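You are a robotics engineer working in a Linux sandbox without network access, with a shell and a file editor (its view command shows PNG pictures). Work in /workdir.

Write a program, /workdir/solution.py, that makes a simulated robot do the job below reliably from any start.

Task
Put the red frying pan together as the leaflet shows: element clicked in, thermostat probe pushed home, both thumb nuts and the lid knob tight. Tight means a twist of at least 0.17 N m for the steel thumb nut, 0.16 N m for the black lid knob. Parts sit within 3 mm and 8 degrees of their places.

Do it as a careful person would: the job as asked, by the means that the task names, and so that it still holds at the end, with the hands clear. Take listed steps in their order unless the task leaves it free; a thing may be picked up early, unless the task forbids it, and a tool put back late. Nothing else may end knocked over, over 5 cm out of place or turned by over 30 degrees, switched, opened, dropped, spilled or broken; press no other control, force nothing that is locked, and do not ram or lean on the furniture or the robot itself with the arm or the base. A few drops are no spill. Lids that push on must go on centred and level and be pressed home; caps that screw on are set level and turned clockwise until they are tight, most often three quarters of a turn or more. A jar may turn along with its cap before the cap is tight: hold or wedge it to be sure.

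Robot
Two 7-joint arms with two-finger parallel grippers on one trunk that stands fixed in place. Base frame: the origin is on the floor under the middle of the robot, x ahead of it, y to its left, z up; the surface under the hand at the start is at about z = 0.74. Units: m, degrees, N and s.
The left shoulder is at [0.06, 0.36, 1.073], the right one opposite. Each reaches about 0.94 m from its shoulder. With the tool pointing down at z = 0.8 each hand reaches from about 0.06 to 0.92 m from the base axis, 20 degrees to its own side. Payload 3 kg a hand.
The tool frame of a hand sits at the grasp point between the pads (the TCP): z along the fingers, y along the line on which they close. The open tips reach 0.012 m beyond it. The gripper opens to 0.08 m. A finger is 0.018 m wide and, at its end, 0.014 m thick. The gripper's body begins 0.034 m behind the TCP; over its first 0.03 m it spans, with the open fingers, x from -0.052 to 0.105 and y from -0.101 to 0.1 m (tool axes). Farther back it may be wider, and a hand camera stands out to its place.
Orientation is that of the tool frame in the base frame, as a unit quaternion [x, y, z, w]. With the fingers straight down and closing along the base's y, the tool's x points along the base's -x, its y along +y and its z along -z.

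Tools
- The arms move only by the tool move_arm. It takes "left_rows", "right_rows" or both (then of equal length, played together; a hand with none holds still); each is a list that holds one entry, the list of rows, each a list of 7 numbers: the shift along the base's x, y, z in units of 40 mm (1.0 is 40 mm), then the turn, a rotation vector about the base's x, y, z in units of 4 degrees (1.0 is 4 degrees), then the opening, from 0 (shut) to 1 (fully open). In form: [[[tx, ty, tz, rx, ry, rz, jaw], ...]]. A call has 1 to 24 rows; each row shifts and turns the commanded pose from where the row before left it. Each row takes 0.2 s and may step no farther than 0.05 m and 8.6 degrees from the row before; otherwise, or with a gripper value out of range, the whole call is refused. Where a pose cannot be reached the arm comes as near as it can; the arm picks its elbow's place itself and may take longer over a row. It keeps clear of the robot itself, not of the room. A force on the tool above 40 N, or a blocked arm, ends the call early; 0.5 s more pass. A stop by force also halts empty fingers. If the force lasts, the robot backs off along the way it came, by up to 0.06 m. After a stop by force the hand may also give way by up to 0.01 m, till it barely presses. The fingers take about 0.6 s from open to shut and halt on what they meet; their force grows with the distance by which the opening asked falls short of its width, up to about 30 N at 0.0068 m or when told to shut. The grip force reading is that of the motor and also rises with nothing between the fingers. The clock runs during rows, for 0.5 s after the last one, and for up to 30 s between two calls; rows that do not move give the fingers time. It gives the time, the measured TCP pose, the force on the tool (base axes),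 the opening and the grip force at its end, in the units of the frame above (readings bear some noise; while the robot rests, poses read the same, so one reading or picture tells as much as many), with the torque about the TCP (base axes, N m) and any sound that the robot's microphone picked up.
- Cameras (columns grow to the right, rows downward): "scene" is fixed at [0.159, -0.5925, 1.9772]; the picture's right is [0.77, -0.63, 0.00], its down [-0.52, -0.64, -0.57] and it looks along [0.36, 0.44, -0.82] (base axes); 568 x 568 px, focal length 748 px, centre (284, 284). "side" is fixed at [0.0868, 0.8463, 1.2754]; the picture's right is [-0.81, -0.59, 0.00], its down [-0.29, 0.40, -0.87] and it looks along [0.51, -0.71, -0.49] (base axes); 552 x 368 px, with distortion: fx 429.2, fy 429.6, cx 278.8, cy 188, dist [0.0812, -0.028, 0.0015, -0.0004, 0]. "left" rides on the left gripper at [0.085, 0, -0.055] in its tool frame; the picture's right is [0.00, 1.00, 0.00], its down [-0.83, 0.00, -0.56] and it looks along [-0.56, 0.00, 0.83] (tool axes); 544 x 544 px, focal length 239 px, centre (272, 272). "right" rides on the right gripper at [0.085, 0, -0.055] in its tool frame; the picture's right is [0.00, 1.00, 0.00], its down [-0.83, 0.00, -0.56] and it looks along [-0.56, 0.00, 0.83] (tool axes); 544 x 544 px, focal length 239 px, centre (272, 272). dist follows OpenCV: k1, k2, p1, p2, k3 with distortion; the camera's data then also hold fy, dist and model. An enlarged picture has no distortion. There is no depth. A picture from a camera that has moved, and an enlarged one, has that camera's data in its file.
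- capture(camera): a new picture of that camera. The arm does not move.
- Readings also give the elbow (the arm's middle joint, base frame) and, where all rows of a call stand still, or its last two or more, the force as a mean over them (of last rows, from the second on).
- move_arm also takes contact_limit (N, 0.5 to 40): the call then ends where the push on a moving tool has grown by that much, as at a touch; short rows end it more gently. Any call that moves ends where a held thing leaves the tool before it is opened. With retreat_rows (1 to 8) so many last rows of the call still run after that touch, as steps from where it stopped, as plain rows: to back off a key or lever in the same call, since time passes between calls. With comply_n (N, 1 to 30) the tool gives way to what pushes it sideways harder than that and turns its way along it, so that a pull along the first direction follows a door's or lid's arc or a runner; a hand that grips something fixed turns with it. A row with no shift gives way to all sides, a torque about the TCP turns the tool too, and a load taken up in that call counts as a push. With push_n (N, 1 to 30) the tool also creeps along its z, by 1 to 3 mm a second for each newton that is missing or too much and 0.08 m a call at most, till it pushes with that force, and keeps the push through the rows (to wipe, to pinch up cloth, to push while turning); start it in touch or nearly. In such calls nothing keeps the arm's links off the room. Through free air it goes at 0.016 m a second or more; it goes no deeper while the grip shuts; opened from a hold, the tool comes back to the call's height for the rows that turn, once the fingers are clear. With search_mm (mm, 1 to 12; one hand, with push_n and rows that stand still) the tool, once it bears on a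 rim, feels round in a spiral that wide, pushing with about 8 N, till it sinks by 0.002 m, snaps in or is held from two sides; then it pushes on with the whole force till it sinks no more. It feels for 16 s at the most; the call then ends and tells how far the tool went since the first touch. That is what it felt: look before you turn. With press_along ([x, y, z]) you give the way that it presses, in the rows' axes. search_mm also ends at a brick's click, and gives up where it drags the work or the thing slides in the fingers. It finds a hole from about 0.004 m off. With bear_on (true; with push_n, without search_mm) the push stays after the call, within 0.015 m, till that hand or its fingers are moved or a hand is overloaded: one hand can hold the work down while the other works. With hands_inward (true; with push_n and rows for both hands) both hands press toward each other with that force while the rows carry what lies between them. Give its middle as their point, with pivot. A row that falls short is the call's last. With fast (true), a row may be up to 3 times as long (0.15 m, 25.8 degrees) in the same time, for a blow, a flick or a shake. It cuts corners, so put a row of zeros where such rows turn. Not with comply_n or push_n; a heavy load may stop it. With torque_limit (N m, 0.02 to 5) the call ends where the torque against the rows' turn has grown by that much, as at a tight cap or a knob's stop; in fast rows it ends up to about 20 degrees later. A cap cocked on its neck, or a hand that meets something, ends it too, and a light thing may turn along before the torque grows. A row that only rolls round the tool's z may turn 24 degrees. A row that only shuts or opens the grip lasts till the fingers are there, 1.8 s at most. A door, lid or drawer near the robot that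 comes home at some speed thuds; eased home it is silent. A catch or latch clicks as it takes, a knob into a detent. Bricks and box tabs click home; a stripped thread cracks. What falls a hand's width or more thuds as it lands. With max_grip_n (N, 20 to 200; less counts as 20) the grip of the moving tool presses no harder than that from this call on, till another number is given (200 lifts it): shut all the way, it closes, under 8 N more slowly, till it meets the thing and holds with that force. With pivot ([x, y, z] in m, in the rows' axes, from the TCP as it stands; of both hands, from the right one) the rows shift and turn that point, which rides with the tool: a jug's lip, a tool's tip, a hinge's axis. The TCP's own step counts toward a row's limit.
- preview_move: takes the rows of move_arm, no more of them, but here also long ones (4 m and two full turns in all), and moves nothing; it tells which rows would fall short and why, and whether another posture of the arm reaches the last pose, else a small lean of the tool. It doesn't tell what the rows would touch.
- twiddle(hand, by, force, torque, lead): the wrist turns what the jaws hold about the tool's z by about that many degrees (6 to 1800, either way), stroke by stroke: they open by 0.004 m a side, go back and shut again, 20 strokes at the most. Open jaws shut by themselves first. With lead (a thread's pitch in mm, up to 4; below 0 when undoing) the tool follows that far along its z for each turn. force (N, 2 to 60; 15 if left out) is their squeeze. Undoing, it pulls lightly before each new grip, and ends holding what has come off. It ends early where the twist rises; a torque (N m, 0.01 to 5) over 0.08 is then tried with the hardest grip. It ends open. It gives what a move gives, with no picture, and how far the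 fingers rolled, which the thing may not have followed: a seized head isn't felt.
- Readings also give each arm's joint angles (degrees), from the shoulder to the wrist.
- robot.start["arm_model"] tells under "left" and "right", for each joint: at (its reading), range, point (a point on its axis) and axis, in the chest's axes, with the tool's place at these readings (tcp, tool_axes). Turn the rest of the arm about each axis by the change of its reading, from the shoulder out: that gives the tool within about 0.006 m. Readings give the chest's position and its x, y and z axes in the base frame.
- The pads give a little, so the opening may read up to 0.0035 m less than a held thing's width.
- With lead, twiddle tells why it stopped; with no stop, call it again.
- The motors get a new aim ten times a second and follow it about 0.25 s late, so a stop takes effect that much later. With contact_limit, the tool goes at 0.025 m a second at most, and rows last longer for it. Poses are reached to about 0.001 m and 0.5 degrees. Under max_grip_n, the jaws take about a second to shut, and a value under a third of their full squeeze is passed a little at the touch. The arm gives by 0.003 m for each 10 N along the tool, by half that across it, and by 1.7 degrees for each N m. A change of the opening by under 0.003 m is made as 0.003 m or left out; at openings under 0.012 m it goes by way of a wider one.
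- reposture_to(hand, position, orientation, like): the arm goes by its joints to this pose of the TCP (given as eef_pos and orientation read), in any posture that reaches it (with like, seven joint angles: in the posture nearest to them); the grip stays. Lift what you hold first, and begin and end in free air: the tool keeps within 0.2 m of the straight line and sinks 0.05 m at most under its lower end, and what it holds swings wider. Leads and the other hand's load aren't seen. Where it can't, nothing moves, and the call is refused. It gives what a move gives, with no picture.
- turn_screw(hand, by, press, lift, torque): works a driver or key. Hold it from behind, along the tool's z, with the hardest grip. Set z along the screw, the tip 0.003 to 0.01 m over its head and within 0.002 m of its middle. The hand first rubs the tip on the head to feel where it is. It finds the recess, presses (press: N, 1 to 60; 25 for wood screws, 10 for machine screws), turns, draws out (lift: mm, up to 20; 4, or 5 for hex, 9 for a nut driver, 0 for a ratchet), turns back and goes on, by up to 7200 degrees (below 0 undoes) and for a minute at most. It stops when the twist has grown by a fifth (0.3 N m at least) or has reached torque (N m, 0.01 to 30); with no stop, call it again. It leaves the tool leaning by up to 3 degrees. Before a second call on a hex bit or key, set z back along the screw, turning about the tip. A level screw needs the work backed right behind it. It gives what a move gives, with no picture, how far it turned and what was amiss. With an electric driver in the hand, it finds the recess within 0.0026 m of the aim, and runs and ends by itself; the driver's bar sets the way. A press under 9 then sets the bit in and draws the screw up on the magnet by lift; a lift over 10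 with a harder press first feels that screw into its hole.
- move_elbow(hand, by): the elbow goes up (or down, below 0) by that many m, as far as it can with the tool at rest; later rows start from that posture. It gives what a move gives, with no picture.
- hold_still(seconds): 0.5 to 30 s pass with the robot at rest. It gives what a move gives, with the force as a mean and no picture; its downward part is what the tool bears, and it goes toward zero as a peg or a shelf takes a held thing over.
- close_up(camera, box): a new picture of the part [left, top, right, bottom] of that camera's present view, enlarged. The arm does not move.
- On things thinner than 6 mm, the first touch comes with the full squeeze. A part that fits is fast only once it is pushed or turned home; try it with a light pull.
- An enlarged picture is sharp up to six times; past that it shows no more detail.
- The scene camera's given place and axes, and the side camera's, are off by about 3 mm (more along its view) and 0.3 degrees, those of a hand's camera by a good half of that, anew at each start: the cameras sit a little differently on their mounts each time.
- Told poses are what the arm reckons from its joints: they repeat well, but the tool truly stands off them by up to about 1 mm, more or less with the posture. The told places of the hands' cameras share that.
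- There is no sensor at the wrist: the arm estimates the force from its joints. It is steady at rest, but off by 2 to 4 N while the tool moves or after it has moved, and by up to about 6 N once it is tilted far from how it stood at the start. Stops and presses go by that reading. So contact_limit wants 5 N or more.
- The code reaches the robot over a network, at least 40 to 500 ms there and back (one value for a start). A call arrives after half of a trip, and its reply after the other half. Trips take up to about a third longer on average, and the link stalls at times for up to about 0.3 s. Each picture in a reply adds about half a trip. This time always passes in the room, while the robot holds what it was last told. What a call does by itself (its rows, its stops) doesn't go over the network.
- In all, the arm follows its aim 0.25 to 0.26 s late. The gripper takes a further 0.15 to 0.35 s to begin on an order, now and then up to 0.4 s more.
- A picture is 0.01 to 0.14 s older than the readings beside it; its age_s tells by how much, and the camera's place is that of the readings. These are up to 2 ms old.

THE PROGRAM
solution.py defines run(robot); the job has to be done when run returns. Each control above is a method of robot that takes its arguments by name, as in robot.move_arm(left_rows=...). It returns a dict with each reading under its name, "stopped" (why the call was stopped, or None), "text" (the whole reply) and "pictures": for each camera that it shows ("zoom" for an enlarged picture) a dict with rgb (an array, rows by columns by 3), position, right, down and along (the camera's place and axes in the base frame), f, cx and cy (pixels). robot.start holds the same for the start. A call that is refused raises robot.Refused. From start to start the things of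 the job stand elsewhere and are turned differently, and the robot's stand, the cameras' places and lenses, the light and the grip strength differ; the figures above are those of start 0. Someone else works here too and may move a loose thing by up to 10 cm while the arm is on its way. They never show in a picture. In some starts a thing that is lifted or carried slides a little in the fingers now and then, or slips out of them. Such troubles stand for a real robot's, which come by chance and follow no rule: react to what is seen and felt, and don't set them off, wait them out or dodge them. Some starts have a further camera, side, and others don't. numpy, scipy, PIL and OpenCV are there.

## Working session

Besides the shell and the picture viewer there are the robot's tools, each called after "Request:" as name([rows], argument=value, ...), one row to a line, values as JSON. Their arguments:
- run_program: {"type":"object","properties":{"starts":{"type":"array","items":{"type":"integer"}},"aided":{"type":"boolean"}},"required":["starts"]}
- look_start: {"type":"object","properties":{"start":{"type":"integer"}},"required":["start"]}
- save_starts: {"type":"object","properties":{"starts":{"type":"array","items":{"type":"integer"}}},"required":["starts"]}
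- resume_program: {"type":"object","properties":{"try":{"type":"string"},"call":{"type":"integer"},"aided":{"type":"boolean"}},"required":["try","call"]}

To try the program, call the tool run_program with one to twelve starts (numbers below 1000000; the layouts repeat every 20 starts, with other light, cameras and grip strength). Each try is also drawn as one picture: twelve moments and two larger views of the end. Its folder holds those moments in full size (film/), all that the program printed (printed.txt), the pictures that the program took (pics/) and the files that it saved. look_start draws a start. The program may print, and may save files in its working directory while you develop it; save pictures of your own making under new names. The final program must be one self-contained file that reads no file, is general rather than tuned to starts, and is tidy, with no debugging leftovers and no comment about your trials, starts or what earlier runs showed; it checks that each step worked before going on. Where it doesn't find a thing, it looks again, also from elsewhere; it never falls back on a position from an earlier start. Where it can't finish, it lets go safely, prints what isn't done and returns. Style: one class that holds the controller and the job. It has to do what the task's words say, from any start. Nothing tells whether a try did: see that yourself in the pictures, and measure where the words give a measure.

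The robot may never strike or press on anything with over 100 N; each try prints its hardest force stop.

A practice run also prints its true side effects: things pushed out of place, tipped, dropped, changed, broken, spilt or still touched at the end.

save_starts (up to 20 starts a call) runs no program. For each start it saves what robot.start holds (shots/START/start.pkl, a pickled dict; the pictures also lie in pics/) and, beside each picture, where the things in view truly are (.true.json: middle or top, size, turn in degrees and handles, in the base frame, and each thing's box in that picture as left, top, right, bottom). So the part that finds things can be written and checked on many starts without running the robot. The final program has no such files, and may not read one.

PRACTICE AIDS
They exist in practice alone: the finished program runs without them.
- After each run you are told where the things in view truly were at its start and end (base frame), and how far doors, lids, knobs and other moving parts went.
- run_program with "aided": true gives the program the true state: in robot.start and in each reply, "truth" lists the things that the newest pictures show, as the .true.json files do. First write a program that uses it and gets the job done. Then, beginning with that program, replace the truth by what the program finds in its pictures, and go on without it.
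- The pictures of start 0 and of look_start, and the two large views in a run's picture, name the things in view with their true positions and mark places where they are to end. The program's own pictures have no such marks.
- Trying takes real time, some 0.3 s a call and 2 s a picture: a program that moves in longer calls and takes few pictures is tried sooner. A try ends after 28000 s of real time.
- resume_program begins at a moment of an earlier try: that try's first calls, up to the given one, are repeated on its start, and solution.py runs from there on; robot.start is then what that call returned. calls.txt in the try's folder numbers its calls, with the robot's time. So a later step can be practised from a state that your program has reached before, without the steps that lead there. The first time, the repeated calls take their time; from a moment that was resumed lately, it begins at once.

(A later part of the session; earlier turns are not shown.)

```bash
cd /workdir; ls; ls src dev runs; wc -l src/*.py dev/*.py; cat src/a_head.py
```

```text
dev
pics
runs
shots
solution.py
src
start0
dev:
base.py
build.py
cal.py
cal2.py
calout.pkl
d1.py
d2.py
d3.py
d4.py
dims.py
fit.py
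geo.py
mont.py
offline.py
t1.py
t_cal.py
t_cal2.py
t_survey.py
x1.py
x2.py
x3.py
x4.py
x5.py
x6.py
x_common.py

runs:
002_start0
003_start9
004_start9
005_start11
005_start12
005_start17
005_start5
006_start9
007_start20
007_start21
007_start22
007_start23
007_start24
007_start25
007_start26
007_start27
007_start28
007_start29
008_start30
008_start31
008_start32
008_start33
008_start34
008_start35
008_start36
008_start37
008_start38
008_start39
009_start9
010_start9
011_start9
012_start9
013_start9
014_start9
015_start9
016_start9

src:
a_head.py
b_arm.py
c_vision.py
  251 src/a_head.py
   78 src/b_arm.py
  246 src/c_vision.py
   40 dev/base.py
    3 dev/build.py
   41 dev/cal.py
   65 dev/cal2.py
   17 dev/d1.py
   22 dev/d2.py
   11 dev/d3.py
   17 dev/d4.py
   46 dev/dims.py
   50 dev/fit.py
   18 dev/geo.py
   11 dev/mont.py
   33 dev/offline.py
   17 dev/t1.py
    8 dev/t_cal.py
   17 dev/t_cal2.py
   27 dev/t_survey.py
   34 dev/x1.py
   29 dev/x2.py
   33 dev/x3.py
   34 dev/x4.py
    8 dev/x5.py
   43 dev/x6.py
   66 dev/x_common.py
 1265 total
"""Puts the red frying pan together with two arms. Lengths are in mm, angles in degrees.

Each part is found in the hand cameras by its outline, measured again once it is in the
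fingers, set in place by touch and checked before the next step of the leaflet begins.
"""
from types import SimpleNamespace

import cv2
import numpy as np
from scipy.spatial import ConvexHull, cKDTree
from scipy.spatial.transform import Rotation

HANDS = ("left", "right")
SIDE = {"left": 1.0, "right": -1.0}
TABLE = 740.0
TRAY_FLOOR = 4.0
FINGERTIP = 12.0
FULL_OPENING = 80.0
SHOULDER = {hand: np.array([60.0, 360.0 * SIDE[hand], 1073.0]) for hand in HANDS}


# ---------------------------------------------------------------- geometry

def frame(x=0.0, y=0.0, z=0.0, yaw=0.0):
    """A level 4x4 pose."""
    pose = turned([0.0, 0.0, yaw])
    pose[:3, 3] = x, y, z
    return pose


def turned(rotation_vector):
    pose = np.eye(4)
    pose[:3, :3] = Rotation.from_rotvec(rotation_vector, degrees=True).as_matrix()
    return pose


def inverse(pose):
    return np.linalg.inv(pose)


def apply(pose, points):
    return np.asarray(points, float) @ pose[:3, :3].T + pose[:3, 3]


def shifted(pose, shift):
    """The pose moved along the base axes."""
    return frame(*shift) @ pose


def rotation_between(start, end):
    return Rotation.from_matrix(end[:3, :3] @ start[:3, :3].T).as_rotvec(degrees=True)


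def yaw_of(pose):
    """The turn about the vertical, read from the y axis so that a tool and a part agree."""
    return float(np.degrees(np.arctan2(-pose[0, 1], pose[1, 1])))


def tilt_of(pose):
    return float(np.degrees(np.arccos(min(1.0, abs(pose[2, 2])))))


def levelled(pose):
    return frame(*pose[:3, 3], yaw_of(pose))


def wrap(angle, period=360.0):
    return (angle + period / 2) % period - period / 2


def unit(vectors):
    return vectors / (np.linalg.norm(vectors, axis=-1, keepdims=True) + 1e-12)


def norm(vector):
    return float(np.linalg.norm(vector))


DOWN = turned([0.0, 180.0, 0.0])
CAMERA_MOUNT = frame(85.0, 0.0, -55.0) @ turned([0.0, -34.22, 0.0]) @ frame(yaw=90.0)
CAMERA_F, CAMERA_SIZE = 239.4, 544


# ---------------------------------------------------------------- shapes of the parts
# An edge is a table of samples: place, direction, the change of colour across it from its left
# to its right (for a closed outline: from inside to outside), and the radius if it is a rod's flank.

LIGHTER = np.ones(3) / np.sqrt(3.0)
DARKER = -LIGHTER
REDDER = np.array([1.0, -1.4, 0.4]) / np.sqrt(3.12)
ANY = np.zeros(3)


def line(start, end, change=ANY, spacing=1.5):
    start, end = np.array(start, float), np.array(end, float)
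    count = max(3, int(norm(end - start) / spacing))
    places = start + ((np.arange(count) + 0.5) / count)[:, None] * (end - start)
    return np.hstack([places, np.tile(np.r_[unit(end - start), change, 0.0], (count, 1))])


def ring(radius, z, change=ANY, centre=(0.0, 0.0)):
    angles = np.linspace(0.0, 2 * np.pi, int(np.clip(4 * radius, 24, 200)), endpoint=False)
    cos, sin, zero = np.cos(angles), np.sin(angles), np.zeros(len(angles))
    return np.c_[centre[0] + radius * cos, centre[1] + radius * sin, zero + z,
                 -sin, cos, zero, np.tile(change, (len(angles), 1)), zero]


def rectangle(x0, x1, y0, y1, z, change=ANY, corner=0.7, spacing=1.5):
    return np.vstack([line((x0 + corner, y0, z), (x1 - corner, y0, z), change, spacing),
                      line((x1, y0 + corner, z), (x1, y1 - corner, z), change, spacing),
                      line((x1 - corner, y1, z), (x0 + corner, y1, z), change, spacing),
                      line((x0, y1 - corner, z), (x0, y0 + corner, z), change, spacing)])


def rod(axis, radius):
    """Both flanks of a round rod along the given edge."""
    flank = np.c_[axis[:, :9], np.full(len(axis), radius)]
    return np.vstack([flank, flank * [1, 1, 1, -1, -1, -1, 1, 1, 1, 1]])


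def moved(edges, pose):
    return np.c_[apply(pose, edges[:, :3]), edges[:, 3:6] @ pose[:3, :3].T, edges[:, 6:]]


def both_ends(edges):
    return np.vstack([edges, moved(edges, frame(yaw=180.0))])


def block(x0, x1, y0, y1, z0, z1, fillet=0.0):
    """The corners of a box, with rounded edges if asked."""
    corners = np.array([[x, y, z] for x in (x0 + fillet, x1 - fillet) for y in (y0 + fillet, y1 - fillet)
                        for z in (z0 + fillet, z1 - fillet)])
    if not fillet:
        return corners
    ball = unit(np.mgrid[-2:3, -2:3, -2:3].reshape(3, -1).T.astype(float))
    points = (corners[:, None] + fillet * ball).reshape(-1, 3)
    return points[ConvexHull(points).vertices]


def lathe(profile, centre=(0.0, 0.0)):
    """The corners of a turned body, from (radius, height) pairs."""
    angles = np.linspace(0.0, 2 * np.pi, 48, endpoint=False)
    return np.array([[centre[0] + radius * np.cos(angle), centre[1] + radius * np.sin(angle), z]
                     for radius, z in profile for angle in angles])


def disc(inner, outer, z, centre=(0.0, 0.0)):
    points = patch(-outer, outer, -outer, outer, z)
    radii = np.hypot(points[:, 0], points[:, 1])
    return points[(radii >= inner) & (radii <= outer)] + [*centre, 0.0]


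def patch(x0, x1, y0, y1, z):
    x, y = np.meshgrid(np.linspace(x0, x1, int((x1 - x0) / 1.5) + 2), np.linspace(y0, y1, int((y1 - y0) / 1.5) + 2))
    return np.c_[x.ravel(), y.ravel(), np.full(x.size, float(z))]


def mirrored(points):
    return np.vstack([points, points * [-1.0, 1.0, 1.0]])


def shape(edges, solids=(), screens=(), sketch=(), period=0.0, middle=(0.0, 0.0, 0.0), radius=20.0, grid=2.0,
          least=0.55, outline=LIGHTER, well=None):
    """What a thing looks like.

    edges are fixed on it; solids are convex dark bodies whose silhouettes count as edges;
    sketch lists (channel, weight, samples) for the coarse search; period is the turn after
    which it looks the same (0: round); least is the share of the edges that has to be seen.
    """
    faces = [np.unique(ConvexHull(body).equations.round(4), axis=0) for body in (*solids, *screens)]
    return SimpleNamespace(edges=np.vstack([np.zeros((0, 10)), *edges]), solids=solids, faces=faces, sketch=sketch,
                           period=period, middle=np.array(middle, float), radius=radius, grid=grid, least=least,
                           outline=outline, well=well)


def path(corners, z, change=ANY):
    return np.vstack([line((*start, z), (*end, z), change) for start, end in zip(corners, corners[1:])])


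STUD_X = 112.0
SOCKET_EDGES = [rectangle(-13.1, 13.1, -13.1, 13.1, 43, DARKER), rectangle(-8.4, 8.4, -5.4, 5.4, 43, LIGHTER)]
TONGUE = block(-24, 24, -169, -86, 20, 26, 1.5)
PORT = block(-20, 20, -118, -92, 26, 55)
TONGUE_SKETCH = [("dark", 0.25, patch(-20, 20, -165, -125, 26)), ("dark", -0.25, mirrored(patch(30, 40, -165, -125, 26)))]
PAN_RIM = [ring(82.9, 45, LIGHTER), ring(86.0, 45, -REDDER)]
PAN_BODY = lathe([(81.5, 0.3), (86, 45)])
LUG_EDGES = path([(92, -13.7), (124.9, -13.7), (124.9, 13.7), (92, 13.7)], 25.7)
STUD_FLANKS = rod(line((STUD_X, 0, 30), (STUD_X, 0, 53)), 2.9)
HANDLE_LOOP = path([(19, -21), (32.7, -21), (38.4, -19.5), (42.5, -15.3), (44, -9.7),
                    (44, 9.7), (42.5, 15.3), (38.4, 19.5), (32.7, 21), (19, 21)], 7, LIGHTER)
HANDLE_TOP = [ring(3.8, 24, LIGHTER), rectangle(-16, 16, -20, 20, 24)]
HANDLE_BLOCK = block(-16, 16, -20, 20, 6, 24)
LID_RIM = [ring(86.2, 10.5), ring(77.0, 10.5)]
LID_HUB = lathe([(13.9, 23.7), (13.9, 39.4), (13.2, 40.1)])
KNOB_HEAD = lathe([(19, 14.2), (20, 15.2), (20, 24.1), (19.5, 25.8), (18.3, 27.0), (16.6, 27.5)])
PROBE_BODY = block(-21.8, 21.8, -25.9, 25.9, 0.5, 26, 4.7)
PROBE_DIAL = lathe([(17, 27), (17, 34.6)])

SHAPES = {
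    "tray": shape([rectangle(-135, 135, -175, 175, 12, ANY, 18.0, 8.0)],
                  sketch=[("pale", 0.5, rectangle(-129, 129, -169, 169, 10, spacing=3.0)),
                          ("pale", -0.5, rectangle(-143, 143, -183, 183, 10, spacing=3.0))],
                  period=180.0, radius=225.0, grid=4.0, least=0.4),
    "stand": shape([*SOCKET_EDGES, ring(74, 57, LIGHTER)], [lathe([(92, 24), (92, 65)]), TONGUE], (),
                   [("dark", 0.25, disc(76, 90, 62)), ("dark", -0.25, disc(108, 116, 45)), *TONGUE_SKETCH],
                   360.0, (0, -35, 45), 135.0, 3.0),
    "lug": shape([LUG_EDGES, STUD_FLANKS, ring(2.6, 55.6, centre=(STUD_X, 0))], screens=[PAN_BODY], period=360.0,
                 middle=(STUD_X, 0, 38), radius=26.0),
    "socket": shape(SOCKET_EDGES, period=180.0, middle=(0, 0, 43), radius=22.0, least=0.7),
    "dish": shape([ring(66.0, 17), ring(62.9, 17), ring(19.5, 3)], well=(ring(57.2, 3), 62.9, 17),
                  sketch=[("edge", 0.4, ring(64, 17)), ("edge", 0.3, ring(57, 3)), ("edge", 0.3, ring(19.5, 3))],
                  middle=(0, 0, 10), radius=70.0),
    "element": shape([rectangle(-12.9, 12.9, -9.85, 9.85, 22), rod(ring(43.9, 16, LIGHTER), 3.6),
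                      both_ends(rod(line((15, 0, 16), (39, 0, 16), LIGHTER), 3.05))],
                     screens=[block(-13, 13, -10, 10, 11, 22)],
                     sketch=[("dark", 0.3, disc(42, 46, 16)), ("dark", -0.15, disc(52, 56, 16)),
                             ("dark", -0.15, disc(31, 36, 16)), ("dark", 0.2, mirrored(patch(17, 40, -1, 1, 16))),
                             ("dark", -0.2, patch(-10, 10, -8, 8, 22))],
                     period=180.0, middle=(0, 0, 16), radius=50.0),
    "pan": shape([*PAN_RIM, both_ends(LUG_EDGES), both_ends(STUD_FLANKS)], [PAN_BODY],
                 outline=-REDDER, well=(ring(78.6, 4.2, DARKER), 82.9, 45),
                 sketch=[("red", 0.4, disc(83, 86, 45)), ("dark", 0.15, disc(70, 80, 45)),
                         ("red", -0.15, disc(70, 80, 45)), ("edge", 0.3, both_ends(LUG_EDGES))],
                 period=180.0, middle=(0, 0, 40), radius=130.0, grid=3.0),
    "handle": shape([*HANDLE_TOP, rod(HANDLE_LOOP, 5.95)], screens=[HANDLE_BLOCK],
                    sketch=[("dark", 0.25, patch(-13, 13, -17, 17, 24)), ("dark", 0.25, HANDLE_LOOP),
                            ("dark", -0.25, patch(25, 34, -10, 10, 7)),
                            ("dark", -0.25, rectangle(-25, 57, -34, 34, 10, corner=8.0))],
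                    period=360.0, middle=(17, 0, 15), radius=42.0),
    "nut": shape([ring(11.6, 14), ring(3.3, 14, LIGHTER)],
                 sketch=[("light", 0.5, disc(6, 9.5, 14)), ("light", -0.5, disc(0, 2, 14)),
                         ("edge", 0.5, ring(12, 14)), ("warm", -0.4, disc(5, 10, 14)), ("warm", 0.4, disc(16, 20, 14))],
                 middle=(0, 0, 10), radius=16.0, grid=1.0, least=0.7),
    "lid": shape(LID_RIM, [LID_HUB], (),
                 [("edge", 0.25, ring(86, 10.5)), ("edge", 0.25, ring(77, 10.5)),
                  ("dark", 0.25, disc(5, 12, 38)), ("dark", -0.25, disc(26, 40, 30))],
                 middle=(0, 0, 20), radius=90.0),
    "knob": shape([], [KNOB_HEAD, lathe([(11.9, 0), (11.9, 14)])], (),
                  [("dark", 0.5, disc(0, 18, 22)), ("dark", -0.5, disc(25, 29, 22))],
                  middle=(0, 0, 18), radius=25.0, least=0.7),
    "probe": shape([ring(17, 34.6), rod(line((0, 29, 14), (0, 47, 14)), 4.0)], [PROBE_BODY, PROBE_DIAL], (),
                   [("dark", 0.3, rectangle(-18, 18, -22, 22, 22, corner=2.0)), ("dark", 0.2, disc(0, 16, 30)),
                    ("dark", -0.5, rectangle(-29, 29, -33, 33, 15, corner=2.0)),
                    ("edge", 0.25, np.vstack([line((x, 30, 14), (x, 46, 14)) for x in (-4.0, 4.0)]))],
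                   360.0, (0, 8, 20), 45.0),
}

# Seams of the finger pad on the tool's +y side at full opening; they locate the camera on its mount.
PAD_EDGES = np.vstack([line((8.6, 49.5, -5.0), (8.6, 49.5, 7.5), LIGHTER, 0.6),
                       line((-7.0, 48.3, -6.0), (7.0, 48.3, -6.0), LIGHTER, 0.6),
                       line((8.6, 47.0, 9.4), (8.6, 41.0, 9.4), LIGHTER, 0.6)])
```

```bash
cd /workdir; cat src/b_arm.py src/c_vision.py
```

```text
class PanAssembler:
    """The controller and the job."""

    def __init__(self, robot):
        self.robot = robot
        self.reading = robot.start
        self.jaw = {hand: self.opening(hand) for hand in HANDS}
        self.mount = {hand: CAMERA_MOUNT for hand in HANDS}

    # ------------------------------------------------------------ moving the arms

    def tool(self, hand):
        pose = np.eye(4)
        pose[:3, :3] = Rotation.from_quat(self.reading[f"{hand}_orientation"]).as_matrix()
        pose[:3, 3] = 1000.0 * np.asarray(self.reading[f"{hand}_eef_pos"])
        return pose

    def opening(self, hand):
        return 1000.0 * self.reading[f"{hand}_grip_width"]

    def force(self, hand):
        return np.asarray(self.reading[f"{hand}_ft_force"], float)

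    def command(self, name, **arguments):
        self.reading = getattr(self.robot, name)(**arguments)
        return self.reading

    @staticmethod
    def bearing(hand, pose):
        x, y, _ = pose[:3, 3] - SHOULDER[hand]
        return float(np.degrees(np.arctan2(y, x)))

    def wrist_turn(self, hand, pose):
        """How far the last joint stands from the middle of its range."""
        return wrap(yaw_of(pose) - self.bearing(hand, pose) + 45.0 * SIDE[hand])

    def between(self, hand, start, end, step, turn=8.0):
        """Poses along the straight line, with the wrist turning the way that its range allows."""
        spin = (self.wrist_turn(hand, end) + self.bearing(hand, end)
                - self.wrist_turn(hand, start) - self.bearing(hand, start))
        lean = rotation_between(frame(yaw=spin) @ start, end)
        shift = end[:3, 3] - start[:3, 3]
        count = max(1, int(np.ceil(max(norm(shift) / step, np.hypot(spin, norm(lean)) / turn))))
        poses = []
        for share in np.arange(1, count + 1) / count:
            pose = frame(yaw=(share - 1.0) * spin) @ turned(share * lean) @ frame(yaw=spin) @ start
            pose[:3, 3] = start[:3, 3] + share * shift
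            poses.append(pose)
        return poses

    def row(self, hand, start, end):
        return [*((end - start)[:3, 3] / 40.0).tolist(), *(rotation_between(start, end) / 4.0).tolist(),
                float(np.clip(self.jaw[hand] / FULL_OPENING, 0.0, 1.0))]

    def play(self, hand, rows, **options):
        """Runs the rows, in as many calls as they need. True if nothing stopped them."""
        for first in range(0, len(rows), 24):
            if self.command("move_arm", **{f"{hand}_rows": [rows[first:first + 24]]}, **options)["stopped"]:
                return False
        return True

    def still(self, hand, count):
        return [self.row(hand, DOWN, DOWN)] * count

    def move(self, hand, *waypoints, step=40.0, rest=0, **options):
        poses = [self.tool(hand)]
        for waypoint in waypoints:
            poses += self.between(hand, poses[-1], waypoint, step)
        rows = [self.row(hand, start, end) for start, end in zip(poses, poses[1:])]
        return self.play(hand, rows + self.still(hand, rest), **options)

    def set_jaw(self, hand, opening, rest=2, **options):
        self.jaw[hand] = opening
        self.play(hand, self.still(hand, 1 + rest), **options)
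        return self.opening(hand)

    # ------------------------------------------------------------ pictures

    def make_view(self, hand, picture):
        """A picture with its camera's calibrated pose and the pose of the tool that took it."""
        told = np.eye(4)
        axes = np.array([picture["right"], picture["down"], picture["along"]], float).T
        told[:3, :3] = Rotation.from_matrix(axes).as_matrix()
        told[:3, 3] = 1000.0 * np.asarray(picture["position"])
        tool = told @ inverse(CAMERA_MOUNT)
        rgb = np.asarray(picture["rgb"], np.float32)
        blur = 0.6 if picture["f"] < 1.5 * CAMERA_F else 1.0
        return SimpleNamespace(hand=hand, rgb=rgb, tone=cv2.GaussianBlur(np.sqrt(rgb + 4.0), (0, 0), blur),
                               tool=tool, camera=tool @ self.mount[hand], opening=self.opening(hand),
                               f=picture["f"], centre=np.array([picture["cx"], picture["cy"]]) - 0.5)

    def capture(self, hand):
        return self.make_view(hand, self.robot.capture(camera=hand)["pictures"][hand])

    def close_up(self, hand, point, radius):
        """An enlarged picture of a ball around the point, or None if that is out of view."""
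        local = apply(inverse(self.tool(hand) @ self.mount[hand]), point)
        if local[2] < 20.0:
            return None
        middle = CAMERA_SIZE / 2 + CAMERA_F * local[:2] / local[2]
        if middle.min() < 0 or middle.max() > CAMERA_SIZE:
            return None
        size = int(np.clip(2.1 * radius * CAMERA_F * norm(local) / local[2] ** 2, 92, CAMERA_SIZE))
        if size > 0.85 * CAMERA_SIZE:
            return self.capture(hand)
        left, top = (int(np.clip(value - size / 2, 0, CAMERA_SIZE - size)) for value in middle)
        reply = self.robot.close_up(camera=hand, box=[left, top, left + size, top + size])
        return self.make_view(hand, reply["pictures"]["zoom"])

    @staticmethod
    def project(view, points):
        local = apply(inverse(view.camera), points)
        return view.centre + view.f * local[..., :2] / np.maximum(local[..., 2:], 1.0)

    def visible(self, view, points):
        """Which points lie in the picture and are not behind the hand's own fingers or body."""
        pixels = self.project(view, points)
        seen = ((pixels > 3) & (pixels < np.array(view.rgb.shape[1::-1]) - 4)).all(axis=-1)
        eye = self.mount[view.hand][:3, 3]
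        rays = apply(inverse(view.tool), points) - eye
        seen &= rays[..., 2] > -0.29 * rays[..., 0]
        for x in (10.0, 0.0, -10.0):
            share = (x - eye[0]) / np.minimum(rays[..., 0], -1e-6)
            across = np.abs(eye[1] + share * rays[..., 1]) - view.opening / 2
            depth = eye[2] + share * rays[..., 2]
            seen &= ~((share < 1.0) & (depth < 10.5) & (across > -2.0) & (across < 15.0 + np.maximum(0.0, -0.6 * depth)))
        return seen

    @staticmethod
    def sample(image, pixels):
        pixels = pixels.astype(np.float32)
        return cv2.remap(image, pixels[..., 0], pixels[..., 1], cv2.INTER_LINEAR, borderMode=cv2.BORDER_REPLICATE)

    # ------------------------------------------------------------ fitting a shape to a picture

    def edges_in_view(self, view, form, pose):
        """The shape's edges and silhouettes in the base frame as far as the view shows them, and how many it could."""
        groups, outlines = [form.edges], []
        for corners in form.solids:
            hull = ConvexHull(self.project(view, apply(pose, corners)))
            loop = corners[np.r_[hull.vertices[::-1], hull.vertices[-1]]]
            run = np.r_[0.0, np.cumsum(np.linalg.norm(np.diff(loop, axis=0), axis=1))]
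            stops = np.arange(0.5, run[-1], max(1.5, run[-1] / 120))
            places = np.stack([np.interp(stops, run, loop[:, axis]) for axis in range(3)], axis=1)
            directions = unit(np.diff(loop, axis=0))[np.searchsorted(run, stops) - 1]
            groups.append(np.c_[places, directions, np.tile([*form.outline, 0.0], (len(stops), 1))])
            outlines.append(hull.equations)
        for index, sides in enumerate(outlines, 1):
            for other in set(range(1, len(groups))) - {index}:
                pixels = self.project(view, apply(pose, groups[other][:, :3]))
                groups[other] = groups[other][(pixels @ sides[:, :2].T + sides[:, 2]).max(axis=1) > 2.0]
        edges, eye = np.vstack(groups), (inverse(pose) @ view.camera)[:3, 3]
        edges[:, :3] += edges[:, 9:] * unit(np.cross(edges[:, 3:6], eye - edges[:, :3]))
        for faces in form.faces:
            outside = faces[:, :3] @ eye + faces[:, 3] + 0.7
            closing = (eye - edges[:, :3]) @ faces[:, :3].T
            shares = outside / np.where(np.abs(closing) < 1e-9, 1e-9, closing)
            enters = np.where(closing > -1e-9, shares, -np.inf).max(axis=1)
            leaves = np.where(closing > -1e-9, np.inf, shares).min(axis=1)
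            edges = edges[enters > np.minimum(leaves, 1.0)]
        if form.well:
            floor, radius, brim = form.well
            at_brim = floor[:, :2] + (eye - floor[:, :3])[:, :2] * (brim - floor[:, 2:3]) / (eye[2] - floor[:, 2:3])
            edges = np.vstack([edges, floor[np.hypot(*at_brim.T) < radius - 1.0]])
        edges = moved(edges, pose)
        return edges[self.visible(view, edges[:, :3])], len(edges)

    def match_edges(self, view, edges, reach):
        """Searches across each edge. Gives its normal, the way to the step found, its strength and the pixel size."""
        rays = view.camera[:3, 3] - edges[:, :3]
        normals = unit(np.cross(edges[:, 3:6], rays))
        pixel = float(np.median(np.linalg.norm(rays, axis=1))) / view.f
        reach = max(reach, 1.5 * pixel)
        half = int(reach / (0.5 * pixel)) + 3
        offsets = 0.5 * pixel * np.arange(-half, half + 1)
        across = edges[:, None, :3] + offsets[:, None] * normals[:, None]
        profile = sum(self.sample(view.tone, self.project(view, across + slide * pixel * edges[:, None, 3:6]))
                      for slide in (-1.5, 0.0, 1.5)) / 3
        steps = profile[:, 4:] - profile[:, :-4]
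        offsets = offsets[2:-2]
        strength = np.where(edges[:, 6:9].any(axis=1)[:, None], np.einsum("ijk,ik->ij", steps, edges[:, 6:9]),
                            np.linalg.norm(steps, axis=2))
        before, at, after = strength[:, :-2], strength[:, 1:-1], strength[:, 2:]
        peaks = np.where((at >= before) & (at > after), np.maximum(at, 0.0), 0.0)
        best = (peaks * np.exp(-0.7 * (offsets[1:-1] / reach) ** 2)).argmax(axis=1)
        pick = np.arange(len(edges)), best
        bend = np.minimum(before[pick] - 2 * at[pick] + after[pick], -1e-6)
        ways = offsets[best + 1] + 0.5 * pixel * np.clip(0.5 * (before[pick] - after[pick]) / bend, -0.5, 0.5)
        return normals, ways, peaks[pick], pixel

    def fit(self, views, form, pose, reach=5.0, rise=2.0, lean=0.3):
        """Moves the shape until its edges lie on those of the pictures.

        rise and lean say how far its height and its tilt may be off. Gives the pose and the
        share of its edges that the pictures confirm.
        """
        first = pose
        spread = np.array([30.0, 30.0, rise, *np.radians([lean, lean, 30.0 if form.period else 0.01])])
        support = 0.0
        for scale in (1.0, 1.0, 0.6, 0.35, 0.2, 0.12):
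            window, pivot = max(scale * reach, 0.5), apply(pose, form.middle)
            tables, expected = [], 0.0
            for view in views:
                edges, total = self.edges_in_view(view, form, pose)
                if len(edges) > 0.2 * total:
                    normals, ways, strength, pixel = self.match_edges(view, edges, window)
                    tables.append(np.c_[normals, np.cross(edges[:, :3] - pivot, normals), ways, strength,
                                        np.full(len(edges), pixel)])
                    expected += max(len(edges), 0.35 * total)
            if not tables:
                return first, 0.0
            table = np.vstack(tables)
            rows, (ways, strength, pixel) = table[:, :6], table[:, 6:].T
            trust = np.clip(strength / 1.2, 0.0, 1.0) * 40.0 / len(rows) / np.maximum(0.5 * pixel, 0.15 * window) ** 2
            drift = np.r_[pivot - apply(first, form.middle), np.radians(rotation_between(first, pose))]
            step = np.zeros(6)
            for width in (0.8, 0.5, 0.3, 0.3):
                weights = trust / (1.0 + ((ways - rows @ step) / np.maximum(width * window, 0.6 * pixel)) ** 2) ** 2
                step = np.linalg.solve(rows.T @ (weights[:, None] * rows) + np.diag(spread ** -2.0),
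                                       rows.T @ (weights * ways) - drift / spread ** 2)
            pose = frame(*(pivot + step[:3])) @ turned(np.degrees(step[3:])) @ frame(*-pivot) @ pose
            agree = (np.abs(ways - rows @ step) < np.maximum(0.8 * pixel, 0.4)) & (strength > 0.45)
            support = agree.sum() / expected
        return pose, support

    def calibrate(self, hand):
        """Finds where the camera really sits on its mount from the seams of the open finger pads."""
        pads = [PAD_EDGES * [1, -1, 1, -1, 1, -1, 1, 1, 1, 1], PAD_EDGES]
        self.mount[hand] = CAMERA_MOUNT
        views = [self.close_up(hand, apply(self.tool(hand), pad[:, :3].mean(axis=0)), 17.0) for pad in pads]
        found = []
        for view, pad in zip(views, pads):
            view.camera = CAMERA_MOUNT
            pixels = self.project(view, pad[:, :3])
            normals = unit(np.cross(pad[:, 3:6], CAMERA_MOUNT[:3, 3] - pad[:, :3]))
            across = 2.0 * unit(self.project(view, pad[:, :3] + 0.1 * normals) - pixels)
            slides = np.mgrid[-90:91:2, -90:91:2].reshape(2, -1).T
            grey, places = view.tone.mean(axis=2), pixels + slides[:, None]
            steps = self.sample(grey, places + across) - self.sample(grey, places - across)
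            slide = slides[np.clip(steps, -1.0, 1.0).sum(axis=1).argmax()]
            depth = apply(inverse(CAMERA_MOUNT), pad[:, :3])[:, 2:]
            rough = pad.copy()
            rough[:, :3] += (slide * depth / view.f) @ CAMERA_MOUNT[:3, :2].T
            normals, ways, strength, _ = self.match_edges(view, rough, 0.5)
            seen = rough[:, :3] + ways[:, None] * normals
            normals = unit(np.cross(pad[:, 3:6], CAMERA_MOUNT[:3, 3] - seen))
            found.append(np.c_[normals, np.cross(pad[:, :3], normals), ((seen - pad[:, :3]) * normals).sum(axis=1),
                               np.clip(strength, 0.0, 1.0)])
        found = np.vstack(found)
        rows, ways, trust = found[:, :6], found[:, 6], found[:, 7] * 20.0 / len(found) / 0.08 ** 2
        prior = np.diag(np.r_[3.0, 3.0, 3.0, np.radians([0.12, 0.12, 0.12])] ** -2.0)
        step = np.zeros(6)
        for width in (20.0, 1.0, 0.3, 0.15, 0.1):
            weights = trust / (1.0 + ((ways - rows @ step) / width) ** 2)
            step = np.linalg.solve(rows.T @ (weights[:, None] * rows) + prior, rows.T @ (weights * ways))
        if np.median(np.abs(ways - rows @ step)) > 0.15:
            return False
        self.mount[hand] = inverse(frame(*step[:3]) @ turned(np.degrees(step[3:]))) @ CAMERA_MOUNT
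        return True

    # ------------------------------------------------------------ searching a picture

    @staticmethod
    def channels(view):
        """Pictures of how dark, red, pale, warm and light each pixel is, against the view's usual light."""
        rgb = cv2.GaussianBlur(view.rgb, (0, 0), 0.6) + 8.0
        red, green, blue = np.moveaxis(rgb, 2, 0)
        usual = np.percentile(red[:int(0.6 * len(red))], 60)
        warmth = np.log(red / blue)
        wood = np.percentile(warmth[:int(0.6 * len(red))], 85)
        return {"dark": np.clip((0.68 - red / usual) / 0.12, -1.0, 1.0),
                "red": np.clip((red - 2 * green + blue) / (red + green + blue) / 0.1 - 1.0, -1.0, 1.0),
                "pale": np.clip((0.62 * wood - warmth) / 0.12, -1.0, 1.0) * (red > 0.6 * usual),
                "warm": np.clip(warmth / 0.25, -1.0, 3.0),
                "light": np.log(green / usual) / 0.4,
                "edge": view.tone}

    def plan_view(self, view, image, channel, xs, ys, z):
        """The channel as it lies on a level plane; edges come as the cosine and sine of twice their direction."""
        points = np.stack([*np.meshgrid(xs, ys), np.full((len(ys), len(xs)), z)], axis=-1)
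        seen = self.visible(view, points)
        flat = self.sample(image, self.project(view, points))
        if channel != "edge":
            return [(flat * seen).astype(np.float32)]
        scale = 0.25 * 2.0 / (xs[1] - xs[0])
        along_x, along_y = (cv2.Sobel(flat, -1, dx, 1 - dx, scale=scale) for dx in (1, 0))
        xx, yy, xy = ((a * b).sum(axis=2) for a, b in ((along_x, along_x), (along_y, along_y), (along_x, along_y)))
        size = (xx + yy + 0.6) / np.maximum(seen, 1e-6)
        return [cv2.GaussianBlur((part / size).astype(np.float32), (0, 0), 0.6) for part in (yy - xx, -2 * xy)]

    def candidates(self, view, form, floor, area, count):
        """The best places for the shape within area = (x0, x1, y0, y1), standing at the height floor."""
        grid, margin = form.grid, form.radius + norm(form.middle[:2]) + 10.0
        half = int(margin / grid) + 1
        xs, ys = (np.arange(low - half * grid, high + half * grid, grid) for low, high in (area[:2], area[2:]))
        channels = self.channels(view)
        layers = [(self.plan_view(view, channels[channel], channel, xs, ys, floor + samples[0, 2]), weight, samples)
                  for channel, weight, samples in form.sketch]
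        turns = max(1, int(np.radians(form.period) * form.radius / (3.0 * grid)))
        best, best_yaw = np.full((len(ys), len(xs)), -9.0, np.float32), np.zeros((len(ys), len(xs)))
        for yaw in np.arange(turns) * form.period / turns:
            score = 0.0
            for maps, weight, samples in layers:
                cells = np.round(apply(frame(yaw=yaw), samples[:, :3])[:, :2] / grid).astype(int) + half
                factors = [1.0]
                if len(maps) == 2:
                    doubled = 2 * (np.arctan2(samples[:, 4], samples[:, 3]) + np.radians(yaw))
                    factors = [np.cos(doubled), np.sin(doubled)]
                for flat, factor in zip(maps, factors):
                    kernel = np.zeros((2 * half + 1, 2 * half + 1), np.float32)
                    np.add.at(kernel, (cells[:, 1], cells[:, 0]), factor * weight / len(samples))
                    score = score + cv2.filter2D(flat, -1, kernel, borderType=cv2.BORDER_CONSTANT)
            best_yaw[score > best] = yaw
            best = np.maximum(best, score)
        best, found = best[half:-half, half:-half].copy(), []
        for _ in range(count):
            row, column = np.unravel_index(best.argmax(), best.shape)
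            found.append((float(best[row, column]),
                          frame(xs[column + half], ys[row + half], floor, best_yaw[row + half, column + half])))
            cv2.circle(best, (int(column), int(row)), int(0.9 * form.radius / grid), -9.0, -1)
        return found
```

```bash
cd /workdir; cat dev/x_common.py dev/build.py dev/offline.py dev/t_survey.py
```

```text
import pickle
np.set_printoptions(precision=1,suppress=True,linewidth=170)
NAMES={'stand':'stand','dish':'reflector','element':'element','pan':'red pan','handle':'handle','nut':'nut','lid':'glass','knob':'knob','probe':'probe','tray':'tray'}
OFF={'stand':(0,37.5),'handle':(-19,0),'probe':(0,-11.5)}
def true_pose(kind,t):
    z=t['foot_top_z'][0]*1000+(2 if kind=='handle' else 0)
    return frame(t['centre'][0]*1000,t['centre'][1]*1000,z,t['yaw'])@frame(*OFF.get(kind,(0,0)))
def show(p): return f"{p[:3,3]} yaw {yaw_of(p):.1f} tilt {tilt_of(p):.1f}"
class X(PanAssembler):
    def command(s,name,**a):
        r=super().command(name,**a)
        h=a.get('hand') or ('left' if 'left_rows' in a else 'right')
        if r['stopped'] or s.verbose or name!='move_arm' or len(a)>1:
            print('  >',name,{k:v for k,v in a.items() if 'rows' not in k},show(s.tool(h)),'F',s.force(h),'T',np.round(r[h+'_wrist_torque'],2).tolist(),'w',round(s.opening(h),1),'g',r[h+'_finger_force'],'STOP:'+str(r['stopped'])[13:90] if r['stopped'] else '',
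              {k:v for k,v in r.items() if not k.startswith(('left_','right_','chest','stopped in')) and k not in('text','pictures','stopped','time_s','truth') and 'joints allow' not in k})
        return r
    verbose=False
    def truths(s,kind=None,cam='scene'):
        T=s.robot.capture(camera=cam)['truth']
        return T if kind is None else [t for t in T if NAMES[kind] in t['name']]
    def report(s,*kinds,cam='scene'):
        T=s.truths(cam=cam)
        for t in T:
            if any(NAMES[k] in t['name'] for k in kinds): print('  T',t['name'],t['centre'],t['yaw'],t['tilt'],t['foot_top_z'])
    def view_pose(s,point,height,yaw,ahead=0):
        "camera above point (ahead = how far the point lies ahead of nadir)"
        return frame(*point,yaw)@frame(85-ahead,0,height-55)@DOWN
    def over(s,h,pose,z=960,**k):
        a=s.tool(h).copy(); b=pose.copy(); a[2,3]=max(a[2,3],z); b[2,3]=max(b[2,3],z)
        return s.move(h,a,b,pose,rest=2,**k)
    def meas(s,h,kind,pose,views=(),**k):
        f=SHAPES[kind]; v=s.close_up(h,apply(pose,f.middle),f.radius+6)
        p,sup=s.fit([*views,v],f,pose,**k); print('  M',kind,show(p),round(sup,2)); s.v=v; return p
    def exact(s,h,pose):
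        s.move(h,pose,step=15,rest=2)
        for _ in range(2):
            if norm((s.tool(h)-pose)[:3,3])>0.6: s.move(h,pose,rest=1)
    def begin(s):
        for h in HANDS:
            if s.opening(h)<79: s.set_jaw(h,80,rest=4)
            s.calibrate(h)
    def g(s,k,cam='scene',i=0):
        return true_pose(k,s.truths(k,cam)[i])
    def inhand(s,h,kind,held,**k):
        p=s.meas(h,kind,s.tool(h)@held,reach=4,rise=4,lean=4); held=inverse(s.tool(h))@p; print('  grasp',show(inverse(held))); return held
    def grab(s,h,width):
        rows=[]; w=s.jaw[h]
        while w>width-1 and w>12:
            w=max(width+1,w-8) if w>width+1.1 else w-3; s.jaw[h]=w; rows+=s.still(h,1)
        s.jaw[h]=0; s.play(h,rows+s.still(h,2)); print('  grabbed',round(s.opening(h),1),s.reading[h+'_finger_force'],s.force(h))
    def pick(s,h,kind,p,G,width,extra=14):
        s.over(h,shifted(p@G,[0,0,90]))
        p=s.meas(h,kind,p); s.set_jaw(h,width+extra,0)
        s.exact(h,shifted(p@G,[0,0,30])); s.move(h,p@G,step=5,rest=1,contact_limit=8)
        s.grab(h,width); held=inverse(s.tool(h))@p
        s.move(h,shifted(s.tool(h),[0,0,40]),step=10,rest=2); print('  F',s.force(h),s.reading[h+'_wrist_torque'])
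        return s.inhand(h,kind,held)
    def inhand(s,h,kind,held,**k):
        f=SHAPES[kind]; v=s.close_up(h,apply(s.tool(h)@held,f.middle),f.radius+10); s.v=v; best=(None,-1); rng=np.random.default_rng(0)
        for i in range(40):
            d=np.eye(4) if i==0 else frame(rng.normal()*2,0,rng.normal()*3+2)@turned([rng.normal()*(6 if kind in('pan','dish') else 1),rng.normal()*7,0])
            p,sup=s.fit([v],f,v.tool@d@held,reach=5,rise=5,lean=5); p,sup=s.fit([v],f,p,reach=2,rise=5,lean=5)
            if sup>best[1]: best=p,sup
            if sup>.85: break
        held=inverse(v.tool)@best[0]; print('  inhand',kind,show(best[0]),round(best[1],2),i,'grasp',show(inverse(held))); return held
import sys
parts=sys.argv[1:]
open('/workdir/solution.py','w').write(''.join(open('/workdir/'+p).read() for p in parts))
import sys,pickle,time,numpy as np,cv2
src=open('/workdir/src/a_head.py').read()+'''
class V:
    def __init__(s): s.mount={h:CAMERA_MOUNT for h in HANDS}; s.w=80.0
    def opening(s,h): return s.w
'''+open('/workdir/src/c_vision.py').read()
exec(compile(src,'src','exec'))
np.set_printoptions(precision=2,suppress=True,linewidth=170)
NAMES={'stand':'stand','dish':'reflector','element':'element','pan':'red pan','handle':'handle','nut':'nut','lid':'glass','knob':'knob','probe':'probe','tray':'tray'}
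OFF={'stand':(0,37.5),'handle':(-19,0),'probe':(0,-11.5)}
def true_pose(kind,t):
    z=t['foot_top_z'][0]*1000+(2 if kind=='handle' else 0)
    return frame(t['centre'][0]*1000,t['centre'][1]*1000,z,t['yaw'])@frame(*OFF.get(kind,(0,0)))
def calib(v,h,pics):
    it=iter(pics); v.close_up=lambda *a:v.make_view(h,next(it)); v.tool=lambda h:np.eye(4); ok=v.calibrate(h); del v.close_up; return ok
def draw(v,view,form,pose,k=1.0,gain=0.7):
    im=cv2.resize((255*(view.rgb[:,:,::-1]/255)**gain).astype(np.uint8),None,fx=k,fy=k,interpolation=cv2.INTER_CUBIC)
    e,_=v.edges_in_view(view,form,pose)
    if len(e):
        n,w,s,px=v.match_edges(view,e,0.6)
        for (u,x),ww,ss in zip((v.project(view,e[:,:3])+0.5)*k-0.5,w,s):
            cv2.circle(im,(int(u*8),int(x*8)),8,(0,255,0) if abs(ww)<max(.8*px,.4) and ss>.45 else (0,0,255),-1,cv2.LINE_AA,3)
    return im
def grid(ims,cols,out):
    ims=list(ims)
    while len(ims)%cols: ims.append(ims[0]*0)
    cv2.imwrite(out,np.vstack([np.hstack(ims[i:i+cols]) for i in range(0,len(ims),cols)]))
def load_sv(s):
    import glob; return pickle.load(open(glob.glob(f'/workdir/runs/00[78]_start{s}/sv.pkl')[0],'rb'))
import json
def load_pic(path):
    d=json.load(open(path+'.json')); d['rgb']=cv2.imread(path+'.png')[:,:,::-1].copy(); return d
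def show(p): return f"{p[:3,3]} yaw {yaw_of(p):.1f} tilt {tilt_of(p):.1f}"
from offline import *
kinds=sys.argv[1].split(','); starts=eval(sys.argv[2]) if len(sys.argv)>2 else range(20,40)
R={k:[] for k in kinds}; F={k:[] for k in kinds}; T={k:0 for k in kinds}
for s in starts:
    data,truth=load_sv(s); v=V()
    for i,e in enumerate(data):
        h=e['h']
        if 'fingers' in e:
            if not calib(v,h,e['fingers']): print('calib failed',s,h)
        view=v.make_view(h,e['pic']); c=view.camera[:3,3]
        area=(c[0]-170,c[0]+240,c[1]-340,c[1]+340)
        for k in kinds:
            f=SHAPES[k]; t0=time.time(); cs=v.candidates(view,f,TABLE+(0 if k in('stand','tray') else 3),area,3); T[k]+=time.time()-t0
            tp=[true_pose(k,t) for t in truth if NAMES[k] in t['name']]
            hit=set()
            for sc,p in cs:
                d=[norm((p-q)[:2,3]) for q in tp]; j=int(np.argmin(d)) if d else 0
                q,sup=v.fit([view],f,p,reach=6,rise=2,lean=0.1)
                if d and d[j]<12:
                    hit.add(j); R[k].append((s,i,sc,sup,d[j],*(q-tp[j])[:3,3],wrap(yaw_of(q)-yaw_of(tp[j]),f.period) if f.period else 0))
                else: F[k].append((s,i,sc,sup,*p[:2,3]))
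            for j,q in enumerate(tp):
                m=apply(q,f.middle)
                if j not in hit and area[0]+20<m[0]<area[1]-20 and area[2]+20<m[1]<area[3]-20: print('miss',k,s,i,q[:2,3],[round(x[0],2) for x in cs])
for k in kinds:
    r=np.array(R[k]); f=np.array(F[k]); print('==',k,len(r),'t',round(T[k]/len(starts)/4,2)); print(' pct 0/10/50/90/100 of score,sup,d0,dx,dy,dz,dyaw'); print(np.percentile(r[:,2:],[0,10,50,90,100],axis=0).T)
    print(' false by score',f[np.argsort(-f[:,2])[:3]].tolist().__repr__()[:0],f[np.argsort(-f[:,2])[:3]].round(2).tolist(),' by sup',f[np.argsort(-f[:,3])[:3]].round(2).tolist())
```

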